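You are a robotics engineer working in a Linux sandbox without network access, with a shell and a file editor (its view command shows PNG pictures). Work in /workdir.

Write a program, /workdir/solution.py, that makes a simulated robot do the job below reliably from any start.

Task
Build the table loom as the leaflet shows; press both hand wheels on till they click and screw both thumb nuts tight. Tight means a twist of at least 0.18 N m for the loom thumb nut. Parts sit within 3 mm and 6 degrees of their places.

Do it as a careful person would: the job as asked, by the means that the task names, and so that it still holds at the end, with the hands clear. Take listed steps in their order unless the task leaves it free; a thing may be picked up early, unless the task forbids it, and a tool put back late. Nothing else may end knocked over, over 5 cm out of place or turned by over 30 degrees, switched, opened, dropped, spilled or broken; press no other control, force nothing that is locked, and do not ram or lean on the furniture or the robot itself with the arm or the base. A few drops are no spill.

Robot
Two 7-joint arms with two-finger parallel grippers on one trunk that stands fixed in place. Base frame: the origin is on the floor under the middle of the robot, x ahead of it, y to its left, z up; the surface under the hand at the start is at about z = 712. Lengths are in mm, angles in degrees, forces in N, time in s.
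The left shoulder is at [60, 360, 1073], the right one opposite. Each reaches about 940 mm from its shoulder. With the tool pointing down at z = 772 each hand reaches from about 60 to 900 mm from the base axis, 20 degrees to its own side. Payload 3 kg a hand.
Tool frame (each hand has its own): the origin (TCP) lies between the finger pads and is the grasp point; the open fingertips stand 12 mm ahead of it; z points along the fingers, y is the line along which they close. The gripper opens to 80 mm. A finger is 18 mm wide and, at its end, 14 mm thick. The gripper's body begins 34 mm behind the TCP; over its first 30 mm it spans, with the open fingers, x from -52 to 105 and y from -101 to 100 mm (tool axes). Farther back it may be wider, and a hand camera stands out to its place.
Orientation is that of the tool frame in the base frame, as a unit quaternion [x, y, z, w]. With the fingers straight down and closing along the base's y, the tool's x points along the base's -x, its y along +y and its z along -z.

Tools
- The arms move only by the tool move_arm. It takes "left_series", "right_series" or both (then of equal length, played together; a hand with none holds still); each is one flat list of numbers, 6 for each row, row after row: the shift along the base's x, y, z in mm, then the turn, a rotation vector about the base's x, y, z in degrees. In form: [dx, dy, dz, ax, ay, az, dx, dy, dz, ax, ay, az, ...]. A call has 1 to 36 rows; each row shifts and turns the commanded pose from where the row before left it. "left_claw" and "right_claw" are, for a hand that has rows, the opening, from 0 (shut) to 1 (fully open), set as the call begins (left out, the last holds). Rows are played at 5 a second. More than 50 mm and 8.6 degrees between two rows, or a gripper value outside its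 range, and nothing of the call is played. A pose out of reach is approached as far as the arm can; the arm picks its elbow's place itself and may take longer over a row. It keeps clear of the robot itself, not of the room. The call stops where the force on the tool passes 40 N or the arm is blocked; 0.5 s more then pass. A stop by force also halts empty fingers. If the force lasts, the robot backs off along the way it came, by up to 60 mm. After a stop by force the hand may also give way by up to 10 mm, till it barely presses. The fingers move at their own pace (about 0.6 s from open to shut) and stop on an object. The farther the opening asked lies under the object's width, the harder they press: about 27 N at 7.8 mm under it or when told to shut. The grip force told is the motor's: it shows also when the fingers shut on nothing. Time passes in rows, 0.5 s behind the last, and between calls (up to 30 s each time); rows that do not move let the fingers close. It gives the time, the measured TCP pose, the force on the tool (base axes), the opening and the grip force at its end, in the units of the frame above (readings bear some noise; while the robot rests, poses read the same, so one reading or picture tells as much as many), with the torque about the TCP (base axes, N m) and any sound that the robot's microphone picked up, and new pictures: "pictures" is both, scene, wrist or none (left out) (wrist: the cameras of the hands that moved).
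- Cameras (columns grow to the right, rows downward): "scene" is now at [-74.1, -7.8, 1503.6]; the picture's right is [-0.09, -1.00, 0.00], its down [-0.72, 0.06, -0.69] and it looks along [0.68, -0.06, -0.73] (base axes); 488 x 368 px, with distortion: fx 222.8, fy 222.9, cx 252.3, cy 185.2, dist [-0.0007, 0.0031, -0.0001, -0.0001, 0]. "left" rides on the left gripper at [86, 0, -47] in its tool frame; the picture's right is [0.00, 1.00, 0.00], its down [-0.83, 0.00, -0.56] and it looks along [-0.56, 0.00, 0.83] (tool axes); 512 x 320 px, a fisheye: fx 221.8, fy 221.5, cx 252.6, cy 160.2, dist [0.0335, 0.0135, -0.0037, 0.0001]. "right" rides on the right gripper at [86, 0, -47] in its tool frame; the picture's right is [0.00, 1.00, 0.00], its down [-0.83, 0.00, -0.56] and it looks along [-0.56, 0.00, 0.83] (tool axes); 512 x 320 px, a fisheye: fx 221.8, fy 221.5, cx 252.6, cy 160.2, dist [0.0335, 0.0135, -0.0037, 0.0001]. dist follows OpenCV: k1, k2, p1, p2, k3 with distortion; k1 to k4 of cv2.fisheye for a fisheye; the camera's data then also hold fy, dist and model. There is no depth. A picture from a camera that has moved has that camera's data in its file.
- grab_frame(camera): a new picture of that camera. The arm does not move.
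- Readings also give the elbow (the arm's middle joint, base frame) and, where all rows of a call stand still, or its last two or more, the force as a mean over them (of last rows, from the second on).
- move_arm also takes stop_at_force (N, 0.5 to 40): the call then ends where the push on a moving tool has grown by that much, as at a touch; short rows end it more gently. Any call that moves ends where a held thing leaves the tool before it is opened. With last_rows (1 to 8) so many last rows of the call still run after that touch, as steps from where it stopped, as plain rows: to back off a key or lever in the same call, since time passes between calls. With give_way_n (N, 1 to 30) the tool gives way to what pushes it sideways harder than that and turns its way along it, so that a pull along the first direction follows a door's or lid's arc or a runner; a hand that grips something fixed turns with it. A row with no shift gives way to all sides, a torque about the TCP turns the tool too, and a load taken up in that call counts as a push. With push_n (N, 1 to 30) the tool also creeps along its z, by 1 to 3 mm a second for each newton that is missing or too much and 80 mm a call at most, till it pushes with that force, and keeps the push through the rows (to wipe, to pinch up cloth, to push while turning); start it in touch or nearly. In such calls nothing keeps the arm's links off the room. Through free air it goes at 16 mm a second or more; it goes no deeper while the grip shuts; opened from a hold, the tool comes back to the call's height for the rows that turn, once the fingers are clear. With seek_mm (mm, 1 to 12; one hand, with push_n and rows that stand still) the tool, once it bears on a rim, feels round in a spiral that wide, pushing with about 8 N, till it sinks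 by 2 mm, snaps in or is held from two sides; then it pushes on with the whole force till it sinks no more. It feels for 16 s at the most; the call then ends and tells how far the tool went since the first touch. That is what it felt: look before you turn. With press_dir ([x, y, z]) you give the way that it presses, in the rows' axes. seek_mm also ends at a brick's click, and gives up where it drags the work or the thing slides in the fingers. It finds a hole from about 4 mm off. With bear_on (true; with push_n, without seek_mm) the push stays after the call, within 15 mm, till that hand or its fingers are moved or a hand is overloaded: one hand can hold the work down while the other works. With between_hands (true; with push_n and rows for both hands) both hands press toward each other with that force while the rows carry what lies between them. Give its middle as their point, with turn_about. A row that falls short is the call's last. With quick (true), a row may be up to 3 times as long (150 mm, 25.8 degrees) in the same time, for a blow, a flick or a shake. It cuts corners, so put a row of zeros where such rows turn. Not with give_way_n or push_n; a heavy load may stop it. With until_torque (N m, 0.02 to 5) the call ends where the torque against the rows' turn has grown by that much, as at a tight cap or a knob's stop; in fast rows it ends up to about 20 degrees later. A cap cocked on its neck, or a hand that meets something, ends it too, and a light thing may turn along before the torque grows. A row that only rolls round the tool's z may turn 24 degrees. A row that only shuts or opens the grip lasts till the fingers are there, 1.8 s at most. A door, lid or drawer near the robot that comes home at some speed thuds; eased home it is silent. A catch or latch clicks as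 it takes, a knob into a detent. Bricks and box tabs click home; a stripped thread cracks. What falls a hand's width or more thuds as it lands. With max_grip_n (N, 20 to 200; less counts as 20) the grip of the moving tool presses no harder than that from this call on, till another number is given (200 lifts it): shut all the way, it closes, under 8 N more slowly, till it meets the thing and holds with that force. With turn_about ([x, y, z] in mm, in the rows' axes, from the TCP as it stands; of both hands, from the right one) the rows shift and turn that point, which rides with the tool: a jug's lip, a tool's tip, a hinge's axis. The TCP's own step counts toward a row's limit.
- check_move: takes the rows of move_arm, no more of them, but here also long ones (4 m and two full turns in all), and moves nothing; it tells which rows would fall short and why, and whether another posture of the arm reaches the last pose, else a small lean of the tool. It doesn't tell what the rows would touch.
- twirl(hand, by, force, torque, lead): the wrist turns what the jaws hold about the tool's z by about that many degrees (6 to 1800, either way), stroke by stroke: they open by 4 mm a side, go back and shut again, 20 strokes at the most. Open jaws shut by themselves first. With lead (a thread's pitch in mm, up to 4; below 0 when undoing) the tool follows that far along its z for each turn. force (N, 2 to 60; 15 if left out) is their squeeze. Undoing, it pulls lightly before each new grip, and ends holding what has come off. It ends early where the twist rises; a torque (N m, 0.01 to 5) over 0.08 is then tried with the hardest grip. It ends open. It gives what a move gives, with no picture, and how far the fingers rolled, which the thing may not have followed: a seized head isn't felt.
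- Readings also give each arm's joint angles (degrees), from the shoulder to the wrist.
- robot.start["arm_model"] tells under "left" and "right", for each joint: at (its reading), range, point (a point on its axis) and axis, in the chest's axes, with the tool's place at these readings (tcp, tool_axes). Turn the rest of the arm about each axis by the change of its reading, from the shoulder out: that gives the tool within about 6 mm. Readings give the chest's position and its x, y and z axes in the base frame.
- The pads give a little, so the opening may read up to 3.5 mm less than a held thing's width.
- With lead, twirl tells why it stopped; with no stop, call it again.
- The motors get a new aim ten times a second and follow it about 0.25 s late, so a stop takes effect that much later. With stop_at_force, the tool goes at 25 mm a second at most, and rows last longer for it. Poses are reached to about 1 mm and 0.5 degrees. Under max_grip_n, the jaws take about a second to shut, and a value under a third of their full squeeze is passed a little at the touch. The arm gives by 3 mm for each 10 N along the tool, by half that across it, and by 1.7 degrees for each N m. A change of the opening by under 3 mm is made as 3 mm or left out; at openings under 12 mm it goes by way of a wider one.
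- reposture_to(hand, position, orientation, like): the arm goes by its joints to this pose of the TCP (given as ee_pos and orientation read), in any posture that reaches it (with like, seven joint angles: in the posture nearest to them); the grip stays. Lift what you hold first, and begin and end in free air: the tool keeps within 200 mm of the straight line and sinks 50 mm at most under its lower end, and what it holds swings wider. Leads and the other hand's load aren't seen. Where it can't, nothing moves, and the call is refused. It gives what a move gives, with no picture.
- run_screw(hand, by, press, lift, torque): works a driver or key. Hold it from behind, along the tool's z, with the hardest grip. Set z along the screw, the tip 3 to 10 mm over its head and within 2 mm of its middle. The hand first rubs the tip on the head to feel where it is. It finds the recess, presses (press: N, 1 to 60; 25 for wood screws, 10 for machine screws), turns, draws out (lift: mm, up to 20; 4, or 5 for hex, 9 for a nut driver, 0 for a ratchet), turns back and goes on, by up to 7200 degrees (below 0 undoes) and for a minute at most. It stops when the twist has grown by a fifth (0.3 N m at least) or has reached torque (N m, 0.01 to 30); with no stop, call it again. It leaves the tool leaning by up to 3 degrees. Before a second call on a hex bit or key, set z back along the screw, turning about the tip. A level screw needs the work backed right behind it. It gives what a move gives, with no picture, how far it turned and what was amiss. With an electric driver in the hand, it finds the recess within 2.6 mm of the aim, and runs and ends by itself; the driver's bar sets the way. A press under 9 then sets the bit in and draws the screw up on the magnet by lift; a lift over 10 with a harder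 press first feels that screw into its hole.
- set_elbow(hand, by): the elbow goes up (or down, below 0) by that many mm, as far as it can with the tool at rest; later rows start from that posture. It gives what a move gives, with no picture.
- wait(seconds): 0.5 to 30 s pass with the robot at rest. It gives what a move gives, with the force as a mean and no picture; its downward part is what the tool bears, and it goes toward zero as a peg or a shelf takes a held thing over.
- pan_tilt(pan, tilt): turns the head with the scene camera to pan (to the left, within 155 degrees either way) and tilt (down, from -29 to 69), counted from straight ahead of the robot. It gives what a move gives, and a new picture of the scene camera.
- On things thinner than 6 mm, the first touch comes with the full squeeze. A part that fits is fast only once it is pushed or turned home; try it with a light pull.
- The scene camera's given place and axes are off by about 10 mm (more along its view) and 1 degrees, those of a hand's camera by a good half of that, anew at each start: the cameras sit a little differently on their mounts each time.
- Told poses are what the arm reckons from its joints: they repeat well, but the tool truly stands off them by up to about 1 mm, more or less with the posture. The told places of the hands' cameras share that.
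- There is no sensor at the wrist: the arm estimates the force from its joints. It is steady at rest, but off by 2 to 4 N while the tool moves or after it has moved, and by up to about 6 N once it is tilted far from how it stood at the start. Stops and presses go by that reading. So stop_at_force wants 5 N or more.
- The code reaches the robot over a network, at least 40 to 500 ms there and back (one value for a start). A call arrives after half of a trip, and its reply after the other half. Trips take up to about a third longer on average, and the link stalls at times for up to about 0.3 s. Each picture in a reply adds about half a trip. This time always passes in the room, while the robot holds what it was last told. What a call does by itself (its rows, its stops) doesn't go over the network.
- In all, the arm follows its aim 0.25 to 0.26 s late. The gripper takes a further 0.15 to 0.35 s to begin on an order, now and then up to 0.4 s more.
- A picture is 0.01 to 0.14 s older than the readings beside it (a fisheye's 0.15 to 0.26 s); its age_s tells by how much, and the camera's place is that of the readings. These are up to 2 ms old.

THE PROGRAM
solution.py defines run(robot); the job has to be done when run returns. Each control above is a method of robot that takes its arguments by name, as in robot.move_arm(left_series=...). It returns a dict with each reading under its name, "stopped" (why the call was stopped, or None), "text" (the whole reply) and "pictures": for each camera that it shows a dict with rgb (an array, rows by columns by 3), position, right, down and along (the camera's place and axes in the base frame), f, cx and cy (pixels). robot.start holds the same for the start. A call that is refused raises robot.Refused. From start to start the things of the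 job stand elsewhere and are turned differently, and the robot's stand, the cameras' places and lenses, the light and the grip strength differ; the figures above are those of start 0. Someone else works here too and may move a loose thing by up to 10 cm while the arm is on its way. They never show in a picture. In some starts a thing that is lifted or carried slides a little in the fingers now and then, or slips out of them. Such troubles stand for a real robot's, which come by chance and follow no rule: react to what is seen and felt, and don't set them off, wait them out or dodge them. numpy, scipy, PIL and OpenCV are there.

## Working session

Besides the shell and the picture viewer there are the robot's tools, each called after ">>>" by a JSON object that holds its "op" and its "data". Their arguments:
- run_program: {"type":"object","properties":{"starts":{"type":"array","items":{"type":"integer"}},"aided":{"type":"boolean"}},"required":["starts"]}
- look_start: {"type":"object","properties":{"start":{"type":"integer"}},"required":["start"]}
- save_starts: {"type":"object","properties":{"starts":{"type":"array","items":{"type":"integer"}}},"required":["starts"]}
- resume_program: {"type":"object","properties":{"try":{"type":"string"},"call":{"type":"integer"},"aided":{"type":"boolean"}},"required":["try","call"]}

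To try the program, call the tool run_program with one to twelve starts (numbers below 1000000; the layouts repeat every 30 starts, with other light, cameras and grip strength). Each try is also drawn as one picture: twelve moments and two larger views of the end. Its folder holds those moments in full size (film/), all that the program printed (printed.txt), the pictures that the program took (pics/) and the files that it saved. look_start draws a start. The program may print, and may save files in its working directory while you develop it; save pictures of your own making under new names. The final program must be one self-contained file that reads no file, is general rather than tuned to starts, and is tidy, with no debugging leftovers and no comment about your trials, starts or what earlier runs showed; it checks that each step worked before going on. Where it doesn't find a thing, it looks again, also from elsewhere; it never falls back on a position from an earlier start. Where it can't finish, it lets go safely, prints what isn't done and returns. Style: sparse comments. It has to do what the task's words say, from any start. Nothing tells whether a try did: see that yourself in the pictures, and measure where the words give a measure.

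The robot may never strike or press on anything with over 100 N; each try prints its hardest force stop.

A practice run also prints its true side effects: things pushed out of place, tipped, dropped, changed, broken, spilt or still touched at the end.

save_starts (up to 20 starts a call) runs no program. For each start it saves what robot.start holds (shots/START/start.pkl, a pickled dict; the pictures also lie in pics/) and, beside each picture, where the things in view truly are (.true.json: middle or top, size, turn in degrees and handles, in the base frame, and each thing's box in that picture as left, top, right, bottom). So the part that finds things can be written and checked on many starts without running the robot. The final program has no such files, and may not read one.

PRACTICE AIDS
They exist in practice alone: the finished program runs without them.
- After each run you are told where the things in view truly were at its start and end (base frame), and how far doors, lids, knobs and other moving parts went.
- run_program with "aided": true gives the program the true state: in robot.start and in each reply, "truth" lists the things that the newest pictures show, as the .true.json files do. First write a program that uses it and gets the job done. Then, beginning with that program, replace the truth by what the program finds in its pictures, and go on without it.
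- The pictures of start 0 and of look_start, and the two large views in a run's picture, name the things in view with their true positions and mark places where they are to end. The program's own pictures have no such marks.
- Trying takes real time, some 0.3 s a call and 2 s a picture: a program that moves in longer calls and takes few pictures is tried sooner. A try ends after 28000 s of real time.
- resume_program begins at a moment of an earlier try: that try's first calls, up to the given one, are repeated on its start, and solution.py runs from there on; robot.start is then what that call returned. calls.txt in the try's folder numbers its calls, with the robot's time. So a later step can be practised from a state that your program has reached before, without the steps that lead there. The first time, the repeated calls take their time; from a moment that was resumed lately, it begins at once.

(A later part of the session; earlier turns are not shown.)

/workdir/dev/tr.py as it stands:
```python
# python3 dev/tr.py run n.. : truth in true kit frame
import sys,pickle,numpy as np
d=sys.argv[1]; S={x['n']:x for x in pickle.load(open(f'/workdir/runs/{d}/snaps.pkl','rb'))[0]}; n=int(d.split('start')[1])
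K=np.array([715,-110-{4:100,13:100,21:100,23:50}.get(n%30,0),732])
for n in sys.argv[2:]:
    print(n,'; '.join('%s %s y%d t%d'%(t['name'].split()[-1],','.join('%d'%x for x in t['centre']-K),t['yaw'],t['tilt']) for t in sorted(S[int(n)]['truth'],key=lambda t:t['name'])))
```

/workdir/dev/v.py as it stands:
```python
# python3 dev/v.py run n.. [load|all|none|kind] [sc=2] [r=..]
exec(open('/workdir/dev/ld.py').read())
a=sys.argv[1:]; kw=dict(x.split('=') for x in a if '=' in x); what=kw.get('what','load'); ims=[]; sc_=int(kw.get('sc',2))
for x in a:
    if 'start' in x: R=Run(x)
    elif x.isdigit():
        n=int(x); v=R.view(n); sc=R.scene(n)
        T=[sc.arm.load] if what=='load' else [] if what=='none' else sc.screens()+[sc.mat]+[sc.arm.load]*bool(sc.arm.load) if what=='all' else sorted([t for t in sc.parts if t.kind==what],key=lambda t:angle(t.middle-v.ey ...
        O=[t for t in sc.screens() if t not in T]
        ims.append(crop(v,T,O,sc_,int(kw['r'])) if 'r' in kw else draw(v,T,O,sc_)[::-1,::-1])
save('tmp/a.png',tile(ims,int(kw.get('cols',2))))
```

>>> {"op": "run_program", "data": {"starts": [30,31,32,33,39,40,41,46], "aided": true}}

```text
start 30: the program ran to its end; ended at 580 s after 168 calls; force stops 0; side effects: none; picture: runs/021_start30/film.png
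truly, at the start (base frame, mm): loom side middle [665.0, 235.0, 784.0], turned 0.0 degrees; loom side middle [665.0, 175.0, 784.0], turned 0.0 degrees; loom beam middle [727.0, -284.0, 731.0], turned -90.0 degrees; loom rod middle [735.0, -404.0, 726.0], turned -90.0 degrees; blue heddle middle [740.0, 115.0, 757.0], turned -90.0 degrees; loom beam middle [727.0, -344.0, 731.0], turned -90.0 degrees; loom rod middle [735.0, -454.0, 726.0], turned -90.0 degrees; yellow heddle middle [740.0, 60.0, 757.0], turned -90.0 degrees; bearing key middle [640.0, 97.0, 731.0], turned 103.0 degrees; bearing key middle [533.0, 31.0, 731.0], turned -11.0 degrees; bearing key middle [599.0, -38.0, 731.0], turned 65.0 degrees; bearing key middle [852.0, 13.0, 725.0], turned 146.0 degrees; loom top bar middle [543.0, -80.0, 731.0], turned 0.0 degrees; loom shuttle middle [499.0, -250.0, 724.0], turned -40.0 degrees; loom hand wheel middle [580.0, -284.0, 738.0], turned -90.0 degrees; loom thumb nut middle [630.0, -456.0, 724.0], turned 71.0 degrees
truly, at the end (base frame, mm): loom side middle [665.0, 235.0, 784.0], turned 0.0 degrees; loom side middle [664.0, 175.0, 784.0], turned 0.0 degrees; loom beam middle [728.0, -284.0, 731.0], turned -90.0 degrees; loom rod middle [735.0, -404.0, 726.0], turned -90.0 degrees; blue heddle middle [687.0, 115.0, 757.0], turned -90.0 degrees; loom beam middle [728.0, -344.0, 731.0], turned -90.0 degrees; loom rod middle [735.0, -454.0, 726.0], turned -90.0 degrees; yellow heddle middle [687.0, 60.0, 757.0], turned -90.0 degrees; bearing key middle [560.0, -196.0, 731.0], turned 150.0 degrees; bearing key middle [533.0, 31.0, 731.0], turned -11.0 degrees; bearing key middle [599.0, -38.0, 731.0], turned 65.0 degrees; bearing key middle [852.0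, 13.0, 725.0], turned 146.0 degrees; loom top bar middle [543.0, -80.0, 731.0], turned 0.0 degrees; loom shuttle middle [499.0, -250.0, 724.0], turned -40.0 degrees; loom hand wheel middle [580.0, -284.0, 738.0], turned -90.0 degrees; loom thumb nut middle [630.0, -456.0, 724.0], turned 71.0 degrees
Setback: no way to take the key.
Setback: no way to take the key.
Setback: no way to take the key.
Setback: no way to take the key.
Setback: no way to take the key.
Setback: no way to take the key.
Setback: no way to take the key.
Setback: no way to take the key.
Setback: no way to take the key.
Setback: no way to take the key.
Setback: no way to take the key.
Setback: no way to take the key.
Not done: near side, far side, left beam, right beam, far left key, near left key, far right key, near right key, left wheel, right wheel, left rod, right rod, blue heddle, yellow heddle, bar, far nut, near nut, shuttle.

start 31: the program ran to its end; ended at 556 s after 352 calls; force stops 0; side effects: none; picture: runs/021_start31/film.png
truly, at the start (base frame, mm): loom side middle [665.0, 235.0, 784.0], turned 0.0 degrees; loom side middle [665.0, 175.0, 784.0], turned 0.0 degrees; loom beam middle [727.0, -285.0, 731.0], turned -90.0 degrees; loom rod middle [735.0, -405.0, 726.0], turned -90.0 degrees; blue heddle middle [740.0, 115.0, 757.0], turned -90.0 degrees; loom beam middle [727.0, -345.0, 731.0], turned -90.0 degrees; loom rod middle [735.0, -455.0, 726.0], turned -90.0 degrees; yellow heddle middle [740.0, 60.0, 757.0], turned -90.0 degrees; bearing key middle [614.0, 306.0, 721.0], turned 4.0 degrees; bearing key middle [632.0, 206.0, 731.0], turned 1.0 degrees; bearing key middle [578.0, 67.0, 731.0], turned 150.0 degrees; bearing key middle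 [604.0, -132.0, 731.0], turned -47.0 degrees; loom top bar middle [543.0, -80.0, 731.0], turned 0.0 degrees; loom shuttle middle [511.0, 103.0, 726.0], turned -11.0 degrees; loom hand wheel middle [580.0, -284.0, 738.0], turned -90.0 degrees; loom thumb nut middle [544.0, -424.0, 724.0], turned 41.0 degrees
truly, at the end (base frame, mm): loom side middle [657.0, -110.0, 788.0], turned -90.0 degrees; loom side middle [777.0, -110.0, 788.0], turned 90.0 degrees; loom beam middle [710.0, -9.0, 762.0], turned -90.0 degrees; loom rod middle [735.0, -404.0, 726.0], turned -90.0 degrees; blue heddle middle [740.0, 115.0, 757.0], turned -90.0 degrees; loom beam middle [710.0, -209.0, 762.0], turned -90.0 degrees; loom rod middle [735.0, -454.0, 726.0], turned -90.0 degrees; yellow heddle middle [740.0, 60.0, 757.0], turned -90.0 degrees; bearing key middle [658.0, -209.0, 783.0], turned -90.0 degrees; bearing key middle [657.0, -9.0, 783.0], turned 90.0 degrees; bearing key middle [776.0, -209.0, 783.0], turned -90.0 degrees; bearing key middle [777.0, -9.0, 783.0], turned 90.0 degrees; loom top bar middle [543.0, -80.0, 731.0], turned 0.0 degrees; loom shuttle middle [511.0, 103.0, 726.0], turned -11.0 degrees; loom hand wheel middle [636.0, -10.0, 762.0], turned -90.0 degrees; loom thumb nut middle [544.0, -424.0, 724.0], turned 41.0 degrees
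Setback: the left hand did not get through: out of reach.
Setback: the left hand did not get through: out of reach.
Setback: the left hand did not get through: out of reach.
Setback: the left hand did not get through: out of reach.
Setback: the left hand did not get through: out of reach.
Setback: the left hand did not get through: out of reach.
Setback: the left hand did not get through: out of reach.
Setback: the left hand did not get through: out of reach.
Setback: the left hand did not get through: out of reach.
Setback: the left hand did not get through: out of reach.
Setback: the left hand did not get through: out of reach.
Setback: the left hand did not get through: out of reach.
Setback: the left hand did not get through: out of reach.
Setback: the left hand did not get through: out of reach.
Not done: right wheel, left rod, right rod, blue heddle, yellow heddle, bar, far nut, near nut, shuttle.

start 32: the program ran to its end; ended at 629 s after 370 calls; force stops 0; side effects: none; picture: runs/021_start32/film.png
truly, at the start (base frame, mm): loom side middle [665.0, 235.0, 784.0], turned 0.0 degrees; loom side middle [665.0, 175.0, 784.0], turned 0.0 degrees; loom beam middle [727.0, -285.0, 731.0], turned -90.0 degrees; loom rod middle [735.0, -405.0, 726.0], turned -90.0 degrees; blue heddle middle [740.0, 115.0, 757.0], turned -90.0 degrees; loom beam middle [727.0, -345.0, 731.0], turned -90.0 degrees; loom rod middle [735.0, -455.0, 726.0], turned -90.0 degrees; yellow heddle middle [740.0, 60.0, 757.0], turned -90.0 degrees; bearing key middle [645.0, 108.0, 731.0], turned -70.0 degrees; bearing key middle [833.0, 42.0, 725.0], turned 0.0 degrees; bearing key middle [516.0, 120.0, 731.0], turned -105.0 degrees; bearing key middle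 [652.0, 299.0, 725.0], turned 153.0 degrees; loom top bar middle [543.0, -80.0, 731.0], turned 0.0 degrees; loom shuttle middle [513.0, -243.0, 726.0], turned -13.0 degrees; loom hand wheel middle [580.0, -284.0, 738.0], turned -90.0 degrees; loom thumb nut middle [512.0, -343.0, 724.0], turned 123.0 degrees
truly, at the end (base frame, mm): loom side middle [656.0, -111.0, 788.0], turned -90.0 degrees; loom side middle [776.0, -111.0, 788.0], turned 90.0 degrees; loom beam middle [710.0, -11.0, 762.0], turned -90.0 degrees; loom rod middle [735.0, -405.0, 726.0], turned -90.0 degrees; blue heddle middle [687.0, 115.0, 757.0], turned -90.0 degrees; loom beam middle [710.0, -211.0, 762.0], turned -91.0 degrees; loom rod middle [735.0, -455.0, 726.0], turned -90.0 degrees; yellow heddle middle [686.0, 60.0, 757.0], turned -90.0 degrees; bearing key middle [776.0, -211.0, 783.0], turned 90.0 degrees; bearing key middle [656.0, -10.0, 783.0], turned -89.0 degrees; bearing key middle [656.0, -210.0, 783.0], turned -90.0 degrees; bearing key middle [776.0, -11.0, 783.0], turned -90.0 degrees; loom top bar middle [543.0, -80.0, 731.0], turned 0.0 degrees; loom shuttle middle [513.0, -243.0, 726.0], turned -13.0 degrees; loom hand wheel middle [636.0, -10.0, 762.0], turned -90.0 degrees; loom thumb nut middle [512.0, -343.0, 724.0], turned 123.0 degrees
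Setback: the left hand did not get through: out of reach.
Setback: the left hand did not get through: out of reach.
Setback: the left hand did not get through: out of reach.
Setback: the left hand did not get through: out of reach.
Setback: the left hand did not get through: out of reach.
Setback: the left hand did not get through: out of reach.
Setback: the left hand did not get through: out of reach.
Setback: the left hand did not get through: out of reach.
Setback: the left hand did not get through: out of reach.
Setback: the left hand did not get through: out of reach.
Setback: the left hand did not get through: out of reach.
Setback: the left hand did not get through: out of reach.
Setback: the left hand did not get through: out of reach.
Setback: the left hand did not get through: out of reach.
Not done: right wheel, left rod, right rod, blue heddle, yellow heddle, bar, far nut, near nut, shuttle.

start 33: the program ran to its end; ended at 1729 s after 933 calls; force stops 0; side effects: none; picture: runs/021_start33/film.png
truly, at the start (base frame, mm): loom side middle [665.0, 235.0, 784.0], turned 0.0 degrees; loom side middle [665.0, 175.0, 784.0], turned 0.0 degrees; loom beam middle [727.0, -285.0, 731.0], turned -90.0 degrees; loom rod middle [735.0, -405.0, 726.0], turned -90.0 degrees; blue heddle middle [740.0, 115.0, 757.0], turned -90.0 degrees; loom beam middle [727.0, -345.0, 731.0], turned -90.0 degrees; loom rod middle [735.0, -455.0, 726.0], turned -90.0 degrees; yellow heddle middle [740.0, 60.0, 757.0], turned -90.0 degrees; bearing key middle [615.0, 80.0, 731.0], turned 178.0 degrees; bearing key middle [611.0, -155.0, 731.0], turned -127.0 degrees; bearing key middle [511.0, 208.0, 731.0], turned -76.0 degrees; bearing key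 middle [589.0, 40.0, 731.0], turned 167.0 degrees; loom top bar middle [543.0, -80.0, 731.0], turned 0.0 degrees; loom shuttle middle [827.0, -182.0, 724.0], turned 178.0 degrees; loom hand wheel middle [580.0, -284.0, 738.0], turned -90.0 degrees; loom thumb nut middle [621.0, -477.0, 724.0], turned 38.0 degrees
truly, at the end (base frame, mm): loom side middle [658.0, -111.0, 788.0], turned -90.0 degrees; loom side middle [777.0, -110.0, 788.0], turned 90.0 degrees; loom beam middle [711.0, -11.0, 762.0], turned -90.0 degrees; loom rod middle [716.0, -49.0, 774.0], turned -90.0 degrees; blue heddle middle [717.0, -94.0, 791.0], turned -90.0 degrees; loom beam middle [711.0, -210.0, 762.0], turned -90.0 degrees; loom rod middle [717.0, -173.0, 774.0], turned -90.0 degrees; yellow heddle middle [717.0, -126.0, 791.0], turned -90.0 degrees; bearing key middle [777.0, -10.0, 783.0], turned 90.0 degrees; bearing key middle [777.0, -210.0, 783.0], turned 90.0 degrees; bearing key middle [658.0, -11.0, 783.0], turned -90.0 degrees; bearing key middle [658.0, -211.0, 783.0], turned -90.0 degrees; loom top bar middle [717.0, -111.0, 839.0], turned -90.0 degrees; loom shuttle middle [717.0, -111.0, 847.0], turned -90.0 degrees; loom hand wheel middle [637.0, -11.0, 762.0], turned -90.0 degrees; loom thumb nut middle [658.0, -111.0, 850.0], turned -72.0 degrees
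Setback: the shuttle does not go in.
The loom is built.

start 39: the program ran to its end; ended at 707 s after 414 calls; force stops 0; side effects: none; picture: runs/021_start39/film.png
truly, at the start (base frame, mm): loom side middle [665.0, 235.0, 784.0], turned 0.0 degrees; loom side middle [665.0, 175.0, 784.0], turned 0.0 degrees; loom beam middle [727.0, -285.0, 731.0], turned -90.0 degrees; loom rod middle [735.0, -405.0, 726.0], turned -90.0 degrees; blue heddle middle [740.0, 115.0, 757.0], turned -90.0 degrees; loom beam middle [727.0, -345.0, 731.0], turned -90.0 degrees; loom rod middle [735.0, -455.0, 726.0], turned -90.0 degrees; yellow heddle middle [740.0, 60.0, 757.0], turned -90.0 degrees; bearing key middle [513.0, 88.0, 731.0], turned 118.0 degrees; bearing key middle [511.0, 20.0, 731.0], turned 162.0 degrees; bearing key middle [851.0, -17.0, 721.0], turned 116.0 degrees; bearing key middle [655.0, 304.0, 721.0], turned -170.0 degrees; loom top bar middle [543.0, -80.0, 731.0], turned 0.0 degrees; loom shuttle middle [548.0, -213.0, 726.0], turned -121.0 degrees; loom hand wheel middle [580.0, -284.0, 738.0], turned -90.0 degrees; loom thumb nut middle [626.0, -448.0, 724.0], turned 89.0 degrees
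truly, at the end (base frame, mm): loom side middle [657.0, -110.0, 788.0], turned -90.0 degrees; loom side middle [777.0, -110.0, 788.0], turned 90.0 degrees; loom beam middle [710.0, -10.0, 762.0], turned -91.0 degrees; loom rod middle [735.0, -404.0, 726.0], turned -90.0 degrees; blue heddle middle [687.0, 115.0, 757.0], turned -90.0 degrees; loom beam middle [710.0, -209.0, 762.0], turned -90.0 degrees; loom rod middle [735.0, -454.0, 726.0], turned -90.0 degrees; yellow heddle middle [686.0, 60.0, 757.0], turned -90.0 degrees; bearing key middle [657.0, -209.0, 783.0], turned 90.0 degrees; bearing key middle [776.0, -211.0, 783.0], turned 90.0 degrees; bearing key middle [778.0, -10.0, 783.0], turned -90.0 degrees; bearing key middle [657.0, -10.0, 783.0], turned 90.0 degrees; loom top bar middle [543.0, -80.0, 731.0], turned 0.0 degrees; loom shuttle middle [548.0, -213.0, 726.0], turned -121.0 degrees; loom hand wheel middle [636.0, -9.0, 762.0], turned -91.0 degrees; loom thumb nut middle [626.0, -448.0, 724.0], turned 89.0 degrees
Setback: the key is not as last seen.
Setback: lost the key.
Setback: lost the key.
Setback: the left hand did not get through: out of reach.
Setback: the left hand did not get through: out of reach.
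Setback: the left hand did not get through: out of reach.
Setback: the left hand did not get through: out of reach.
Setback: the left hand did not get through: out of reach.
Setback: the left hand did not get through: out of reach.
Setback: the left hand did not get through: out of reach.
Setback: the left hand did not get through: out of reach.
Setback: the left hand did not get through: out of reach.
Setback: the left hand did not get through: out of reach.
Setback: the left hand did not get through: out of reach.
Setback: the left hand did not get through: out of reach.
Setback: the left hand did not get through: out of reach.
Setback: the left hand did not get through: out of reach.
Not done: right wheel, left rod, right rod, blue heddle, yellow heddle, bar, far nut, near nut, shuttle.

start 40: the program ran to its end; ended at 678 s after 414 calls; force stops 0; side effects: none; picture: runs/021_start40/film.png
truly, at the start (base frame, mm): loom side middle [665.0, 235.0, 784.0], turned 0.0 degrees; loom side middle [665.0, 175.0, 784.0], turned 0.0 degrees; loom beam middle [727.0, -285.0, 731.0], turned -90.0 degrees; loom rod middle [735.0, -405.0, 726.0], turned -90.0 degrees; blue heddle middle [740.0, 115.0, 757.0], turned -90.0 degrees; loom beam middle [727.0, -345.0, 731.0], turned -90.0 degrees; loom rod middle [735.0, -455.0, 726.0], turned -90.0 degrees; yellow heddle middle [740.0, 60.0, 757.0], turned -90.0 degrees; bearing key middle [610.0, -33.0, 731.0], turned -52.0 degrees; bearing key middle [566.0, 62.0, 731.0], turned 93.0 degrees; bearing key middle [520.0, 146.0, 731.0], turned 6.0 degrees; bearing key middle [597.0, -151.0, 731.0], turned -71.0 degrees; loom top bar middle [543.0, -80.0, 731.0], turned 0.0 degrees; loom shuttle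 middle [514.0, -203.0, 726.0], turned 97.0 degrees; loom hand wheel middle [580.0, -284.0, 738.0], turned -90.0 degrees; loom thumb nut middle [614.0, -394.0, 724.0], turned 19.0 degrees
truly, at the end (base frame, mm): loom side middle [657.0, -110.0, 788.0], turned -90.0 degrees; loom side middle [777.0, -111.0, 788.0], turned 90.0 degrees; loom beam middle [711.0, -10.0, 762.0], turned -90.0 degrees; loom rod middle [735.0, -404.0, 726.0], turned -90.0 degrees; blue heddle middle [741.0, 115.0, 757.0], turned -90.0 degrees; loom beam middle [710.0, -211.0, 762.0], turned -91.0 degrees; loom rod middle [735.0, -454.0, 726.0], turned -90.0 degrees; yellow heddle middle [741.0, 60.0, 757.0], turned -90.0 degrees; bearing key middle [776.0, -211.0, 783.0], turned -90.0 degrees; bearing key middle [657.0, -10.0, 783.0], turned 90.0 degrees; bearing key middle [657.0, -210.0, 783.0], turned 90.0 degrees; bearing key middle [777.0, -11.0, 783.0], turned -90.0 degrees; loom top bar middle [544.0, -80.0, 731.0], turned 0.0 degrees; loom shuttle middle [514.0, -203.0, 726.0], turned 97.0 degrees; loom hand wheel middle [637.0, -10.0, 762.0], turned -90.0 degrees; loom thumb nut middle [614.0, -394.0, 724.0], turned 19.0 degrees
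Setback: the side does not go in.
Setback: the side does not go in.
Setback: the left hand did not get through: out of reach.
Setback: the left hand did not get through: out of reach.
Setback: the left hand did not get through: out of reach.
Setback: the left hand did not get through: out of reach.
Setback: the left hand did not get through: out of reach.
Setback: the left hand did not get through: out of reach.
Setback: the left hand did not get through: out of reach.
Setback: the left hand did not get through: out of reach.
Setback: the left hand did not get through: out of reach.
Setback: the left hand did not get through: out of reach.
Setback: the left hand did not get through: out of reach.
Setback: the left hand did not get through: out of reach.
Setback: the left hand did not get through: out of reach.
Setback: the left hand did not get through: out of reach.
Not done: right wheel, left rod, right rod, blue heddle, yellow heddle, bar, far nut, near nut, shuttle.

start 41: the program ran to its end; ended at 1049 s after 522 calls; force stops 0; side effects: none; picture: runs/021_start41/film.png
truly, at the start (base frame, mm): loom side middle [665.0, 235.0, 784.0], turned 0.0 degrees; loom side middle [665.0, 175.0, 784.0], turned 0.0 degrees; loom beam middle [727.0, -285.0, 731.0], turned -90.0 degrees; loom rod middle [735.0, -405.0, 726.0], turned -90.0 degrees; blue heddle middle [740.0, 115.0, 757.0], turned -90.0 degrees; loom beam middle [727.0, -345.0, 731.0], turned -90.0 degrees; loom rod middle [735.0, -455.0, 726.0], turned -90.0 degrees; yellow heddle middle [740.0, 60.0, 757.0], turned -90.0 degrees; bearing key middle [834.0, -22.0, 725.0], turned 1.0 degrees; bearing key middle [576.0, 114.0, 727.0], turned 109.0 degrees; bearing key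 middle [637.0, 133.0, 731.0], turned -139.0 degrees; bearing key middle [603.0, 20.0, 731.0], turned 105.0 degrees; loom top bar middle [543.0, -80.0, 731.0], turned 0.0 degrees; loom shuttle middle [534.0, -224.0, 726.0], turned -174.0 degrees; loom hand wheel middle [580.0, -284.0, 738.0], turned -90.0 degrees; loom thumb nut middle [515.0, -326.0, 724.0], turned 148.0 degrees
truly, at the end (base frame, mm): loom side middle [655.0, -110.0, 788.0], turned -90.0 degrees; loom side middle [666.0, 135.0, 775.0], turned 0.0 degrees; loom beam middle [727.0, -285.0, 731.0], turned -90.0 degrees; loom rod middle [735.0, -405.0, 726.0], turned -90.0 degrees; blue heddle middle [740.0, 110.0, 758.0], turned -90.0 degrees; loom beam middle [727.0, -345.0, 731.0], turned -90.0 degrees; loom rod middle [735.0, -455.0, 726.0], turned -90.0 degrees; yellow heddle middle [740.0, 60.0, 757.0], turned -90.0 degrees; bearing key middle [544.0, -404.0, 731.0], turned 30.0 degrees; bearing key middle [576.0, 114.0, 727.0], turned 109.0 degrees; bearing key middle [637.0, 133.0, 731.0], turned -139.0 degrees; bearing key middle [603.0, 20.0, 731.0], turned 105.0 degrees; loom top bar middle [543.0, -80.0, 731.0], turned 0.0 degrees; loom shuttle middle [534.0, -224.0, 726.0], turned -174.0 degrees; loom hand wheel middle [580.0, -284.0, 738.0], turned -90.0 degrees; loom thumb nut middle [515.0, -326.0, 724.0], turned 148.0 degrees
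Setback: lost the side.
Setback: a side can't be found.
Setback: a side can't be found.
Setback: a side can't be found.
Setback: a side can't be found.
Setback: a side can't be found.
Setback: a side can't be found.
Setback: a side can't be found.
Setback: a side can't be found.
Setback: a side can't be found.
Setback: a side can't be found.
Setback: a side can't be found.
Not done: far side, left beam, right beam, far left key, near left key, far right key, near right key, left wheel, right wheel, left rod, right rod, blue heddle, yellow heddle, bar, far nut, near nut, shuttle.

start 46: the program ran to its end; ended at 927 s after 521 calls; force stops 0; side effects: none; picture: runs/021_start46/film.png
truly, at the start (base frame, mm): loom side middle [665.0, 235.0, 784.0], turned 0.0 degrees; loom side middle [665.0, 175.0, 784.0], turned 0.0 degrees; loom beam middle [727.0, -285.0, 731.0], turned -90.0 degrees; loom rod middle [735.0, -405.0, 726.0], turned -90.0 degrees; blue heddle middle [740.0, 115.0, 757.0], turned -90.0 degrees; loom beam middle [727.0, -345.0, 731.0], turned -90.0 degrees; loom rod middle [735.0, -455.0, 726.0], turned -90.0 degrees; yellow heddle middle [740.0, 60.0, 757.0], turned -90.0 degrees; bearing key middle [568.0, 102.0, 731.0], turned -117.0 degrees; bearing key middle [853.0, -77.0, 721.0], turned 98.0 degrees; bearing key middle [500.0, 42.0, 725.0], turned -143.0 degrees; bearing key middle [645.0, 281.0, 725.0], turned 130.0 degrees; loom top bar middle [543.0, -80.0, 731.0], turned 0.0 degrees; loom shuttle middle [521.0, -375.0, 726.0], turned -162.0 degrees; loom hand wheel middle [580.0, -284.0, 738.0], turned -90.0 degrees; loom thumb nut middle [603.0, -489.0, 724.0], turned -96.0 degrees
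truly, at the end (base frame, mm): loom side middle [657.0, -111.0, 788.0], turned -90.0 degrees; loom side middle [777.0, -111.0, 788.0], turned 90.0 degrees; loom beam middle [710.0, -11.0, 762.0], turned -90.0 degrees; loom rod middle [735.0, -404.0, 726.0], turned -90.0 degrees; blue heddle middle [741.0, 115.0, 757.0], turned -90.0 degrees; loom beam middle [711.0, -211.0, 762.0], turned -90.0 degrees; loom rod middle [735.0, -454.0, 726.0], turned -90.0 degrees; yellow heddle middle [740.0, 60.0, 757.0], turned -90.0 degrees; bearing key middle [657.0, -211.0, 783.0], turned -90.0 degrees; bearing key middle [777.0, -11.0, 783.0], turned 90.0 degrees; bearing key middle [777.0, -211.0, 783.0], turned -90.0 degrees; bearing key middle [657.0, -11.0, 783.0], turned 90.0 degrees; loom top bar middle [543.0, -80.0, 731.0], turned 0.0 degrees; loom shuttle middle [521.0, -375.0, 726.0], turned -162.0 degrees; loom hand wheel middle [636.0, -11.0, 762.0], turned -90.0 degrees; loom thumb nut middle [603.0, -489.0, 724.0], turned -96.0 degrees
truly, parts that move: middle desk unit top drawer slides from 0 (shut) to 313 (open) mm: 0 at the start, 0 to 0 on the way, 0 at the end
Setback: the side does not go in.
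Setback: the wheel does not sit right.
Setback: no way to take the wheel.
Setback: no way to take the wheel.
Setback: no way to take the wheel.
Setback: no way to take the wheel.
Setback: no way to take the wheel.
Setback: no way to take the wheel.
Setback: no way to take the wheel.
Setback: no way to take the wheel.
Setback: no way to take the wheel.
Setback: no way to take the wheel.
Not done: right wheel, left rod, right rod, blue heddle, yellow heddle, bar, far nut, near nut, shuttle.
```

```bash
cd /workdir; n=$(grep -m1 TROUBLE runs/021_start31/log.txt | awk '{print $1}'); W=260 ./L 021_start31 $((n-6)) $((n+8)); grep -h "wound" runs/021_start{31,32,33,39,40,46}/log.txt | grep False | sed 's/  */ /g; s/\.0//g' | head -12
```

```text
320 . l [586.7 -197.5 765.2] F [0.6 0.4 -0.6] w 0 
321 . r [776.6 -110.2 826.1] F [3.1 1.1 -1.0] w 12.0 
322 . r [776.5 -110.2 826.1] F [1.6 1.2 -1.2] w 30.0 
323 . r [776.1 -109.7 886.8] F [-0.3 -1.6 -0.7] w 30.0 
324 . l [586.9 -197.1 780.0] F [-0.1 1.5 -0.8] w 0 
325 . l [574.1 -141.9 796.1] F [3.3 -2.4 0] w 0 left OOR: row 6 (row 6: the arm would meet the other arm; short by 29.0 mm and 1.0 degrees)
326 . l [574.1 -141.8 796.1] F [3.4 -2.5 0] w 0 left OOR: row 1 (row 1: the arm would meet the other arm; short by 43.0 mm and 1.0 degrees)
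326 !! TROUBLE the left hand did not get through: out of reach
326 ===== right wheel
326 press right wheel
326 wound left True [34.0, 51.0, 13.0, 85.0, -15.0, 44.0, 70.0] [44.0, 50.0, 0, 85.0, 0, 43.0, 62.0]
327 . l [574.1 -141.8 796.2] F [3.4 -2.6 -0.1] w 0 left OOR: row 1 (row 1: the arm would meet the other arm; short by 43.0 mm and 1.0 degrees)
328 . l [574.1 -141.8 796.1] F [3.3 -2.5 0] w 0 left OOR: row 1 (row 1: the arm would meet the other arm; short by 43.0 mm and 1.0 degrees)
328 !! TROUBLE the left hand did not get through: out of reach
328 ===== right wheel
328 press right wheel
328 wound left True [34.0, 51.0, 13.0, 85.0, -15.0, 44.0, 70.0] [44.0, 50.0, 0, 85.0, 0, 43.0, 62.0]
329 . l [574.1 -141.8 796.1] F [3.4 -2.5 -0.2] w 0 left OOR: row 1 (row 1: the arm would meet the other arm; short by 43.0 mm and 1.0 degrees)
330 . l [574.1 -141.8 796.1] F [3.5 -2.7 -0.1] w 0 left OOR: row 1 (row 1: the arm would meet the other arm; short by 43.0 mm and 1.0 degrees)
330 !! TROUBLE the left hand did not get through: out of reach
330 ===== right wheel
330 press right wheel
330 wound left True [34.0, 51.0, 13.0, 85.0, -15.0, 44.0, 70.0] [44.0, 50.0, 0, 85.0, 0, 43.0, 62.0]
331 . l [574.1 -141.8 796.1] F [3.4 -2.6 0] w 0 left OOR: row 1 (row 1: the arm would meet the other arm; short by 43.0 mm and 1.0 degrees)
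332 . l [574.1 -141.8 796.1] F [3.2 -2.5 0] w 0 left OOR: row 1 (row 1: the arm would meet the other arm; short by 43.0 mm and 1.0 degrees)
332 !! TROUBLE the left hand did not get through: out of reach
332 ===== right wheel
332 press right wheel
332 wound left True [34.0, 51.0, 13.0, 85.0, -15.0, 44.0, 70.0] [44.0, 50.0, 0, 85.0, 0, 43.0, 62.0]
333 . l [574.1 -141.8 796.1] F [3.3 -2.2 -0.1] w 0 left OOR: row 1 (row 1: the arm would meet the other arm; short by 43.0 mm and 1.0 degrees)
334 . l [574.1 -141.8 796.1] F [3.3 -2.4 -0.1] w 0 left OOR: row 1 (row 1: the arm would meet the other arm; short by 43.0 mm and 1.0 degrees)
334 !! TROUBLE the left hand did not get through: out of reach
334 ===== right wheel
334 press right wheel
334 wound left True [34.0, 51.0, 13.0, 85.0, -15.0, 44.0, 70.0] [44.0, 50.0, 0, 85.0, 0, 43.0, 62.0]
 109 202.1 wound right False [-34, 66, 50, 90, -59, 55, -143] [6, 48, 0, 93, 0, 39, -173]
 120 217.3 wound right False [-5, 70, 52, 70, -55, 65, -129] [28, 55, 0, 74, 0, 51, -152]
 143 254.6 wound left False [-50, 47, 45, 127, -44, 14, -34] [-25, 34, 29, 130, 21, 10, -83]
 171 306.8 wound left False [-26, 48, 40, 112, -50, 39, -133] [15, 37, -0, 116, -0, 27, -165]
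 36 76.4 wound right False [17, 50, 21, 100, -54, 20, -132] [44, 46, -5, 104, -3, 10, -166]
 49 118.2 wound left False [2, 45, 27, 108, -81, 45, -75] [58, 46, -33, 113, -25, 17, -103]
 60 132.9 wound left False [-1, 64, 39, 70, -59, 46, -127] [29, 55, -6, 73, -6, 33, -150]
 72 166.5 wound left False [-18, 60, 51, 85, -43, 68, -137] [19, 44, 2, 88, 3, 58, -161]
 87 200.7 wound left False [-72, -28, 46, 150, 25, 53, -46] [-27, -20, -0, 151, 0, 49, -27]
 106 227.3 wound left False [8, 66, 52, 67, -50, 69, -32] [38, 52, 0, 69, 0, 58, -52]
 134 276.8 wound right False [-30, 61, 44, 91, -52, 50, -146] [6, 48, 0, 94, 0, 37, -174]
 145 292.2 wound right False [-2, 66, 46, 72, -48, 61, -131] [28, 55, 0, 74, 0, 51, -152]
```

```bash
cd /workdir && for s in 40 46; do n=$(grep -m1 TROUBLE runs/021_start$s/log.txt | awk '{print $1}'); W=170 ./L 021_start$s $((n-12)) $n | grep -v "^[0-9]* track" | tail -8; done; n=$(grep -m1 "wheel does not sit" runs/021_start46/log.txt | awk '{print $1}'); W=170 ./L 021_start46 $((n-20)) $((n+6)); n=$(grep -m1 TROUBLE runs/021_start33/log.txt | awk '{print $1}'); W=170 ./L 021_start33 $((n-12)) $n | tail -7
```

```text
46 grasp side[-50.7 344.7 50.4] move
51 . l [664.9 234.3 821.0] F [-0.4 -1.8 1.8] w 27.5 
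53 . l [664.9 234.5 846.3] F [-0.6 -1.4 -2.2] w 12.0 
53 put left [-60.0 0 0] [0 0 17.0]
57 gauge side v57 marks 1.17 1.14 1.16 [3.0 0.3 -0.8 0.2 1.8 0.3] MOVED SLID TRUE err[0.3 0.1 -2.1] yaw 89.9/90 tilt 1.9/1
57 !! TROUBLE the side does not go in
57 set_down left [-49.7 344.9 -5.2]
57 put left [-49.7 344.9 -5.2] [0 0 25.0] exact=False
174 . r [775.2 -106.4 834.4] F [-0.6 -3.3 -1.4] w 12.0 touch
175 gauge side v175 marks 0.99 0.99 1.01 [-0.5 0.3 0.1 0 -0.2 0.1]   TRUE err[0.4 1.1 1.5] yaw 90.2/90 tilt 0.4/1
176 . r [775.2 -106.5 834.4] F [-0.3 -3.5 -0.8] w 12.0 touch
176 lower -> False miss[0.2 0.5 8.2 0.3 0.1 -0.2] !!
177 . r [774.7 -106.1 843.3] F [1.2 -3.9 -1.2] w 12.0 
177 !! TROUBLE the side does not go in
177 set_down right [-48.1 284.7 -5.7]
177 put right [-48.1 284.7 -5.7] [0 0 25.0] exact=False
431 . l [619.1 -199.4 764.1] F [-4.9 5.6 2.2] w 0 
432 . l [619.7 -199.7 764.2] F [-7.3 3.9 1.7] w 0 
433 . l [620.6 -199.7 764.1] F [-10.5 4.1 3.0] w 0 
434 . l [621.1 -199.7 764.1] F [-12.3 4.5 3.9] w 0 
435 . l [587.4 -198.7 764.3] F [0.9 1.7 0.4] w 0 
436 . r [777.4 -112.0 826.9] F [0.8 -1.4 3.8] w 12.0 
437 . r [777.1 -111.6 826.5] F [1.1 -1.6 1.3] w 30.0 
438 . r [776.7 -112.3 886.8] F [-1.1 -1.9 1.3] w 30.0 
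439 . l [586.9 -199.5 779.3] F [1.1 4.0 -1.3] w 0 
440 . l [420.1 540.4 1000.7] F [0.6 0.7 0.3] w 0 
441 . r [632.9 -184.5 869.5] F [-0.1 -1.1 0.3] w 80.0 
442 . r [633.4 -184.7 824.5] F [0 -2.9 1.5] w 80.0 
443 track wheel (v443) mark 0.47 [-6.0 -0.1 0 0 -0.1 -0.5] TRUE err[11.5 -1.5 35.4] yaw 179.5/88 tilt 15.1/173
443 track wheel (v443) mark 0.51 [-7.3 -1.5 -0.1 -0.1 -1.9 1.4] TRUE err[10.2 -2.9 35.4] yaw 1.4/88 tilt 15.1/173
443 shows_seated -> False !!
444 . r [633.4 -184.2 854.8] F [1.3 -1.5 -0.5] w 80.0 
445 . r [648.3 -233.6 854.9] F [1.8 -4.0 -0.6] w 80.0 
446 . r [648.3 -233.6 824.4] F [1.2 -3.1 0.9] w 80.0 
447 track wheel (v443,v447) mark 0.31 [-5.7 -0.4 -0.1 0 -0.3 -0.1] TRUE err[12.4 -2.3 35.4] yaw 180.0/88 tilt 15.1/173
447 track wheel (v443,v447) mark 0.45 [-11.6 -1.5 -2.5 -0.6 5.9 10.4] TRUE err[6.5 -3.4 33.0] yaw 10.4/88 tilt 16.2/173
447 shows_seated -> False !!
448 . r [648.1 -234.3 855.1] F [0.8 -0.6 -1.2] w 80.0 
449 . r [639.6 -208.6 854.2] F [-1.7 -3.1 -2.1] w 80.0 
450 . r [639.2 -208.8 829.8] F [-1.6 -3.0 -0.6] w 80.0 
451 track wheel (v443,v447,v451) mark 0.26 [-4.8 -0.3 0 0 -0.5 -0.1] TRUE err[12.5 -2.5 35.5] yaw 179.8/88 tilt 15.1/173
451 track wheel (v443,v447,v451) mark 0.34 [-15.5 -1.5 2.7 -0.3 -4.7 -7.4] TRUE err[1.7 -3.7 38.3] yaw 172.5/88 tilt 15.8/173
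451 shows_seated -> False !!
451 !! TROUBLE the wheel does not sit right
451 ===== right wheel
451 carry wheel[-98.5 -101.5 32.7] (right wheel)
451 inspect wheel[-98.5 -101.5 32.7]
453 track wheel (v453) mark 0.36 [-2.3 0.1 -0.3 -0.1 -1.3 -0.8] TRUE err[-0.7 -3.3 38.2] yaw 171.8/88 tilt 16.3/173
455 track wheel (v453,v455) mark 0.26 [-3.8 0.8 0.3 0.2 0.3 -1.9] TRUE err[-1.5 -2.1 39.0] yaw 170.6/88 tilt 15.8/173
455 identify (v453,v455) wheel[-101.0 -98.0 -3.5] mark 1.75 rival 1.00 up [-1.0 -0.1 0.1]
455 inspect -> wheel[-101.0 -98.0 -3.5] up[-1.0 -0.1 0.1]TRUE err[-0.2 0.7 2.4] yaw 156.2/88 tilt 82.6/173
455 plan -> NONE
455 slide_heddles wheel[-101.0 -98.0 -3.5]
455 !! TROUBLE no way to take the wheel
455 ===== right wheel
455 carry wheel[-101.0 -98.0 -3.5] (right wheel)
455 inspect wheel[-101.0 -98.0 -3.5]
851 gauge shuttle v851 marks 1.04 1.04 1.04 [0.1 0.6 -0.3 -0.1 0 0]   TRUE err[-1.4 0 2.7] yaw 179.9/90 tilt 0.5/2
852 . r [719.9 -108.7 864.0] F [-0.4 -0.7 1.4] w 20.8 touch
852 lower -> False miss[0.2 0.5 7.6 0.2 -0.4 -0.2] !!
853 . r [719.8 -109.0 869.1] F [-0.7 -1.0 -0.9] w 20.8 
853 !! TROUBLE the shuttle does not go in
853 set_down right [-170.0 5.0 -5.8]
853 put right [-170.0 5.0 -5.8] [0 0 15.0] exact=False
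```

```bash
cd /workdir && W=150 ./L 021_start46 394 431 | grep -v "^[0-9]* track" ; W=150 ./L 021_start46 160 177 | grep -v "^[0-9]* track"; W=150 ./L 021_start33 812 851 | grep "gauge\|lower\|plan" | tail -22
```

```text
396 . r [581.2 -345.0 743.5] F [-1.7 -2.4 -1.3] w 55.2 
398 . r [581.1 -344.9 769.3] F [-1.3 -1.8 -1.8] w 39.2 
398 put right [-83.0 -100.0 30.0] [-17.0 0 0]
402 gauge wheel v402 marks 1.41 1.55 1.74 [-1.8 0.3 1.3 0 8.3 0] MOVED  TRUE err[3.9 -0.1 0.3] yaw 2.2/90 tilt 17.1/91
404 gauge wheel v404 marks 1.76 1.71 1.61 [-0.2 0.2 0 0 1.0 0]   TRUE err[3.8 -0.7 1.3] yaw 179.9/89 tilt 15.3/98
406 . r [632.5 -212.9 767.2] F [-0.7 -1.3 -1.9] w 39.2 
406 lower -> True miss[2.9 -0.1 -0.1 0 -0.2 0.1]
409 shows_seated -> True
409 ===== right wheel
409 press right wheel
410 . r [599.8 -213.2 886.3] F [-2.3 -4.6 -3.1] w 46.0 
411 . r [776.7 -112.7 887.8] F [-0.4 -3.3 -0.3] w 60.0 
412 . r [776.8 -112.1 886.8] F [0 -4.4 -1.6] w 60.0 
413 . r [777.0 -111.6 826.9] F [0.1 -1.9 0.9] w 60.0 
414 . r [777.0 -111.7 827.0] F [0.4 -2.7 0.9] w 12.0 
415 . r [777.2 -111.7 827.0] F [-1.4 -3.4 8.0] w 12.0 
416 . l [553.8 -56.3 821.7] F [-0.6 0.2 1.5] w 0 left OOR: row 16 (row 16: the arm would meet the other arm; short by 22.0 mm and 1.0 degrees)
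417 . l [587.1 -199.0 779.5] F [0.4 2.8 -0.9] w 0 
418 . l [587.4 -198.6 764.2] F [2.7 2.3 0.1] w 0 
419 . l [603.6 -198.9 764.1] F [0.9 2.8 -0.1] w 0 
420 . l [605.5 -199.4 764.4] F [1.2 3.0 0.5] w 0 
421 . l [606.6 -199.5 764.6] F [0.7 3.1 -0.8] w 0 
422 . l [608.8 -199.5 763.7] F [0 3.3 -0.1] w 0 
423 . l [610.4 -199.4 764.0] F [0.3 2.7 -1.0] w 0 
424 . l [611.1 -199.6 764.2] F [-0.3 3.1 -1.6] w 0 
425 . l [613.1 -199.5 764.4] F [-0.1 3.3 -1.2] w 0 
426 . l [614.0 -199.7 764.6] F [1.1 3.2 -0.2] w 0 
427 . l [615.9 -200.0 764.7] F [1.3 3.2 -0.3] w 0 
428 . l [617.3 -198.9 764.0] F [0 2.1 0.3] w 0 
429 . l [617.9 -199.3 764.0] F [-0.7 3.1 0.9] w 0 
430 . l [618.7 -199.3 764.1] F [-3.4 4.7 2.0] w 0 
431 . l [619.1 -199.4 764.1] F [-4.9 5.6 2.2] w 0 
160 . r [777.4 -107.9 835.8] F [0.1 -3.6 -1.1] w 12.0 touch
161 gauge side v161 marks 1.04 1.03 0.82 [0.1 0.3 0.2 -0.1 0 0.1]   TRUE err[0.6 1.0 1.0] yaw 90.3/90 tilt 0.5/0
162 . r [777.7 -107.8 835.8] F [0.2 -4.7 -1.8] w 12.0 touch
162 lower -> False miss[1.0 -0.4 9.4 -0.4 0.2 -0.1] !!
163 . r [776.2 -107.5 842.7] F [-0.6 -2.5 -2.1] w 12.0 
165 gauge side v165 marks 1.02 1.02 1.02 [0.1 -0.4 -0.1 0 0.1 -0.1]   TRUE err[0.7 0.3 1.5] yaw 90.4/90 tilt 0.5/0
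167 . r [775.2 -109.2 833.9] F [0.9 -0.8 0.7] w 12.0 touch
168 gauge side v168 marks 0.99 1.00 1.02 [0.3 0.3 0 0.1 0.2 0.1]   TRUE err[0.3 0.6 1.1] yaw 90.3/90 tilt 0.5/0
169 . r [775.3 -109.3 834.0] F [-0.1 0.9 -0.4] w 12.0 touch
169 lower -> False miss[0.5 0.1 7.8 -0.3 -0.1 -0.1] !!
170 . r [774.5 -110.3 842.4] F [0.3 -3.1 0] w 12.0 
172 gauge side v172 marks 1.01 1.03 1.03 [0.3 -0.3 -0.1 -0.1 0.1 -0.1]   TRUE err[0.5 0.7 1.6] yaw 90.8/91 tilt 0.1/1
174 . r [775.2 -106.4 834.4] F [-0.6 -3.3 -1.4] w 12.0 touch
175 gauge side v175 marks 0.99 0.99 1.01 [-0.5 0.3 0.1 0 -0.2 0.1]   TRUE err[0.4 1.1 1.5] yaw 90.2/90 tilt 0.4/1
176 . r [775.2 -106.5 834.4] F [-0.3 -3.5 -0.8] w 12.0 touch
176 lower -> False miss[0.2 0.5 8.2 0.3 0.1 -0.2] !!
177 . r [774.7 -106.1 843.3] F [1.2 -3.9 -1.2] w 12.0 
177 !! TROUBLE the side does not go in
177 set_down right [-48.1 284.7 -5.7]
177 put right [-48.1 284.7 -5.7] [0 0 25.0] exact=False
813 gauge shuttle v813 marks 0.98 1.01 1.02 [0.3 -0.2 -0.5 0 0.1 0]   TRUE err[0.6 0.2 0.7] yaw 179.9/90 tilt 0.3/0
815 gauge shuttle v815 marks 0.90 0.92 0.93 [-0.2 -0.2 -0.1 0 0 0]   TRUE err[-0.1 -0.4 1.0] yaw 179.9/90 tilt 0.3/0
818 lower -> False miss[0.4 -0.1 3.1 0.1 -0.4 -0.3] !!
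820 gauge shuttle v820 marks 0.87 0.91 0.92 [0.1 -0.1 0 0 -1.3 -0.1]   TRUE err[0.1 0.2 1.0] yaw 0.5/90 tilt 1.3/3
823 lower -> False miss[0.9 0.2 3.2 -0.3 -0.4 -0.1] !!
825 gauge shuttle v825 marks 0.78 0.89 0.91 [1.8 0.1 -2.5 0 0.5 0.1] MOVED  TRUE err[-1.5 0.2 2.5] yaw 179.9/90 tilt 0.4/4
827 gauge shuttle v827 marks 1.01 1.00 1.01 [0.2 0.1 0.1 0 -0.7 0]   TRUE err[-1.6 0.1 3.3] yaw 0.4/90 tilt 0.6/4
830 lower -> False miss[0.6 0.3 5.5 0.2 -0.5 0.3] !!
833 gauge shuttle v833 marks 1.02 1.02 1.04 [0 0 0 0 -0.2 -0.1]   TRUE err[-1.9 0.4 3.7] yaw 0.4/90 tilt 0/3
836 lower -> False miss[0.1 -0.1 5.6 -0.1 0 -0.2] !!
839 gauge shuttle v839 marks 0.98 0.95 1.00 [0 -0.2 0.1 0 -0.6 0]   TRUE err[-1.5 0.1 3.4] yaw 179.9/90 tilt 0.6/4
842 gauge shuttle v842 marks 1.05 1.03 1.05 [-0.4 -0.2 -0.1 0.1 0 0]   TRUE err[-1.9 0 2.3] yaw 179.8/90 tilt 0.1/2
844 gauge shuttle v844 marks 1.06 1.05 1.06 [0.1 0.1 -0.1 0 1.2 0]   TRUE err[-1.8 0 2.4] yaw 179.9/90 tilt 1.1/1
845 lower -> False miss[0.9 0 7.6 -0.2 1.0 -0.2] !!
848 gauge shuttle v848 marks 1.03 1.02 1.02 [0.3 -0.3 0.3 0 0.4 0]   TRUE err[-1.8 0.4 2.4] yaw 179.9/90 tilt 0.4/2
851 gauge shuttle v851 marks 1.04 1.04 1.04 [0.1 0.6 -0.3 -0.1 0 0]   TRUE err[-1.4 0 2.7] yaw 179.9/90 tilt 0.5/2
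```

```bash
cd /workdir && K=zzz W=130 ./L 021_start46 138 160 | grep -v "^[0-9]* track" | cut -c1-130; python3 dev/tr.py 021_start46 $(grep "gauge side" runs/021_start46/log.txt | awk '$1>138 && $1<200{print $1}' | head -8 | tr '\n' ' ') $(grep "gauge beam" runs/021_start46/log.txt | awk '{print $1}' | head -1) | tr ';' '\n' | grep "side [56]" | tr '\n' ';'; echo;  K=zzz W=130 ./L 021_start33 812 819; python3 dev/tr.py 021_start33 815 820 | tr ';' '\n' | grep "bar\|shuttle"; python3 dev/v.py 021_start46 402 404 what=load sc=3 r=80
```

```text
138 kit [715.0 -109.6 733.7] yaw 0.14 by [0.7 0.2 0.8]
138 gauge side v138 marks 0.99 0.99 0.83 [1.0 -0.4 -0.5 0 0.4 -0.1]   TRUE err[-0.2 0.8 0.9] yaw 90.2/90 tilt 0.3/0
140 kit [715.0 -109.4 733.9] yaw 0.24 by [0 0.2 0.2]
140 gauge side v140 marks 1.01 1.03 1.03 [0 -0.1 0 0.1 0.2 0]   TRUE err[-0.2 0.3 0.7] yaw 90.2/90 tilt 0.1/1
141 . r [775.2 -109.2 832.8] F [1.6 -4.2 -0.5] w 12.0 touch
142 kit [714.9 -109.3 734.0] yaw 0.24 by [-0.1 0.1 0.1]
142 gauge side v142 marks 1.01 1.02 1.02 [-0.4 0.1 0 -0.1 -0.1 0.1]   TRUE err[0.4 0.3 0.9] yaw 90.0/90 tilt 0.4/1
143 . r [775.5 -109.3 832.7] F [-1.3 -2.9 -0.5] w 12.0 touch
143 lower -> False miss[0.7 -0.4 6.4 0.1 0.1 -0.2] !!
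144 . r [775.6 -108.4 842.8] F [-0.6 -1.3 -2.4] w 12.0 
146 kit [714.9 -109.4 734.2] yaw 0.26 by [0.1 0 0.2]
146 gauge side v146 marks 1.01 1.01 1.02 [0.4 0.2 -0.2 0 0.1 0]   TRUE err[0.7 0.9 1.5] yaw 90.2/90 tilt 0.2/1
147 . r [775.3 -109.5 832.3] F [0.2 -2.7 -1.6] w 12.0 touch
148 . r [775.5 -108.9 833.1] F [0.4 -3.0 -1.5] w 12.0 touch
148 lower -> False miss[0.6 -0.3 6.7 0.1 0.1 0] !!
149 . r [775.2 -108.6 842.8] F [2.3 -2.7 -1.3] w 12.0 
150 kit [715.3 -109.2 734.4] yaw 0.28 by [0.3 0.2 0.2]
150 gauge side v150 marks 1.01 1.02 1.01 [-0.3 -0.2 0 0 0 0]   TRUE err[0.5 1.0 1.1] yaw 90.3/90 tilt 0.4/1
152 . r [774.1 -109.3 833.1] F [1.3 -3.0 -0.5] w 12.0 touch
153 kit [715.0 -109.4 734.1] yaw 0.31 by [-0.3 -0.2 -0.3]
153 gauge side v153 marks 1.01 1.02 1.02 [-0.2 0.1 0.4 0 -0.4 0]   TRUE err[0.4 0.1 1.0] yaw 90.2/90 tilt 0.6/1
154 . r [774.4 -109.7 832.7] F [1.0 -3.7 -2.0] w 12.0 touch
155 . r [774.4 -109.2 833.0] F [0.9 -3.2 -0.4] w 12.0 touch
155 lower -> False miss[1.2 -0.3 6.1 0.4 0 0.2] !!
156 . r [773.5 -108.8 842.7] F [1.8 -2.2 -2.4] w 12.0 
158 kit [714.7 -109.1 734.1] yaw 0.39 by [-0.2 0.3 0]
158 gauge side v158 marks 1.01 1.02 1.01 [0.1 -0.2 -0.4 0.1 0.2 0]   TRUE err[0.4 0.8 1.0] yaw 90.5/91 tilt 0/0
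160 . r [777.4 -107.9 835.8] F [0.1 -3.6 -1.1] w 12.0 touch
 side 61,1,75 y90 t1; side 60,0,64 y90 t1; side 60,0,74 y90 t1; side 60,0,74 y90 t1; side 59,0,64 y90 t1; side 60,0,74 y91 t0; side 62,0,67 y90 t0; side 60,1,74 y90 t0; side 59,0,56 y90 t0;
813 kit [717.4 -110.8 733.3] yaw 0.12 by [1.0 -0.9 -0.1]
813 gauge shuttle v813 marks 0.98 1.01 1.02 [0.3 -0.2 -0.5 0 0.1 0]   TRUE err[0.6 0.2 0.7] yaw 179.9/90 tilt 0.3/0
815 kit [717.6 -110.9 733.0] yaw 0.12 by [0.2 -0.1 -0.3]
815 gauge shuttle v815 marks 0.90 0.92 0.93 [-0.2 -0.2 -0.1 0 0 0]   TRUE err[-0.1 -0.4 1.0] yaw 179.9/90 tilt 0.3/0
816 . r [718.4 -111.1 864.1] F [0.2 1.8 -0.2] w 20.8 touch
817 . r [717.8 -110.9 862.3] F [-0.7 1.0 1.0] w 20.8 touch
818 . r [717.9 -110.9 862.3] F [-0.6 0.2 0.6] w 20.8 touch
818 lower -> False miss[0.4 -0.1 3.1 0.1 -0.4 -0.3] !!
819 . r [718.1 -110.4 871.5] F [0.3 -0.2 -2.1] w 20.8 
 shuttle 3,-1,127 y90 t0
 bar 1,-1,107 y-90 t0
 shuttle 3,-1,127 y90 t3
 bar 1,-1,107 y-90 t0
```

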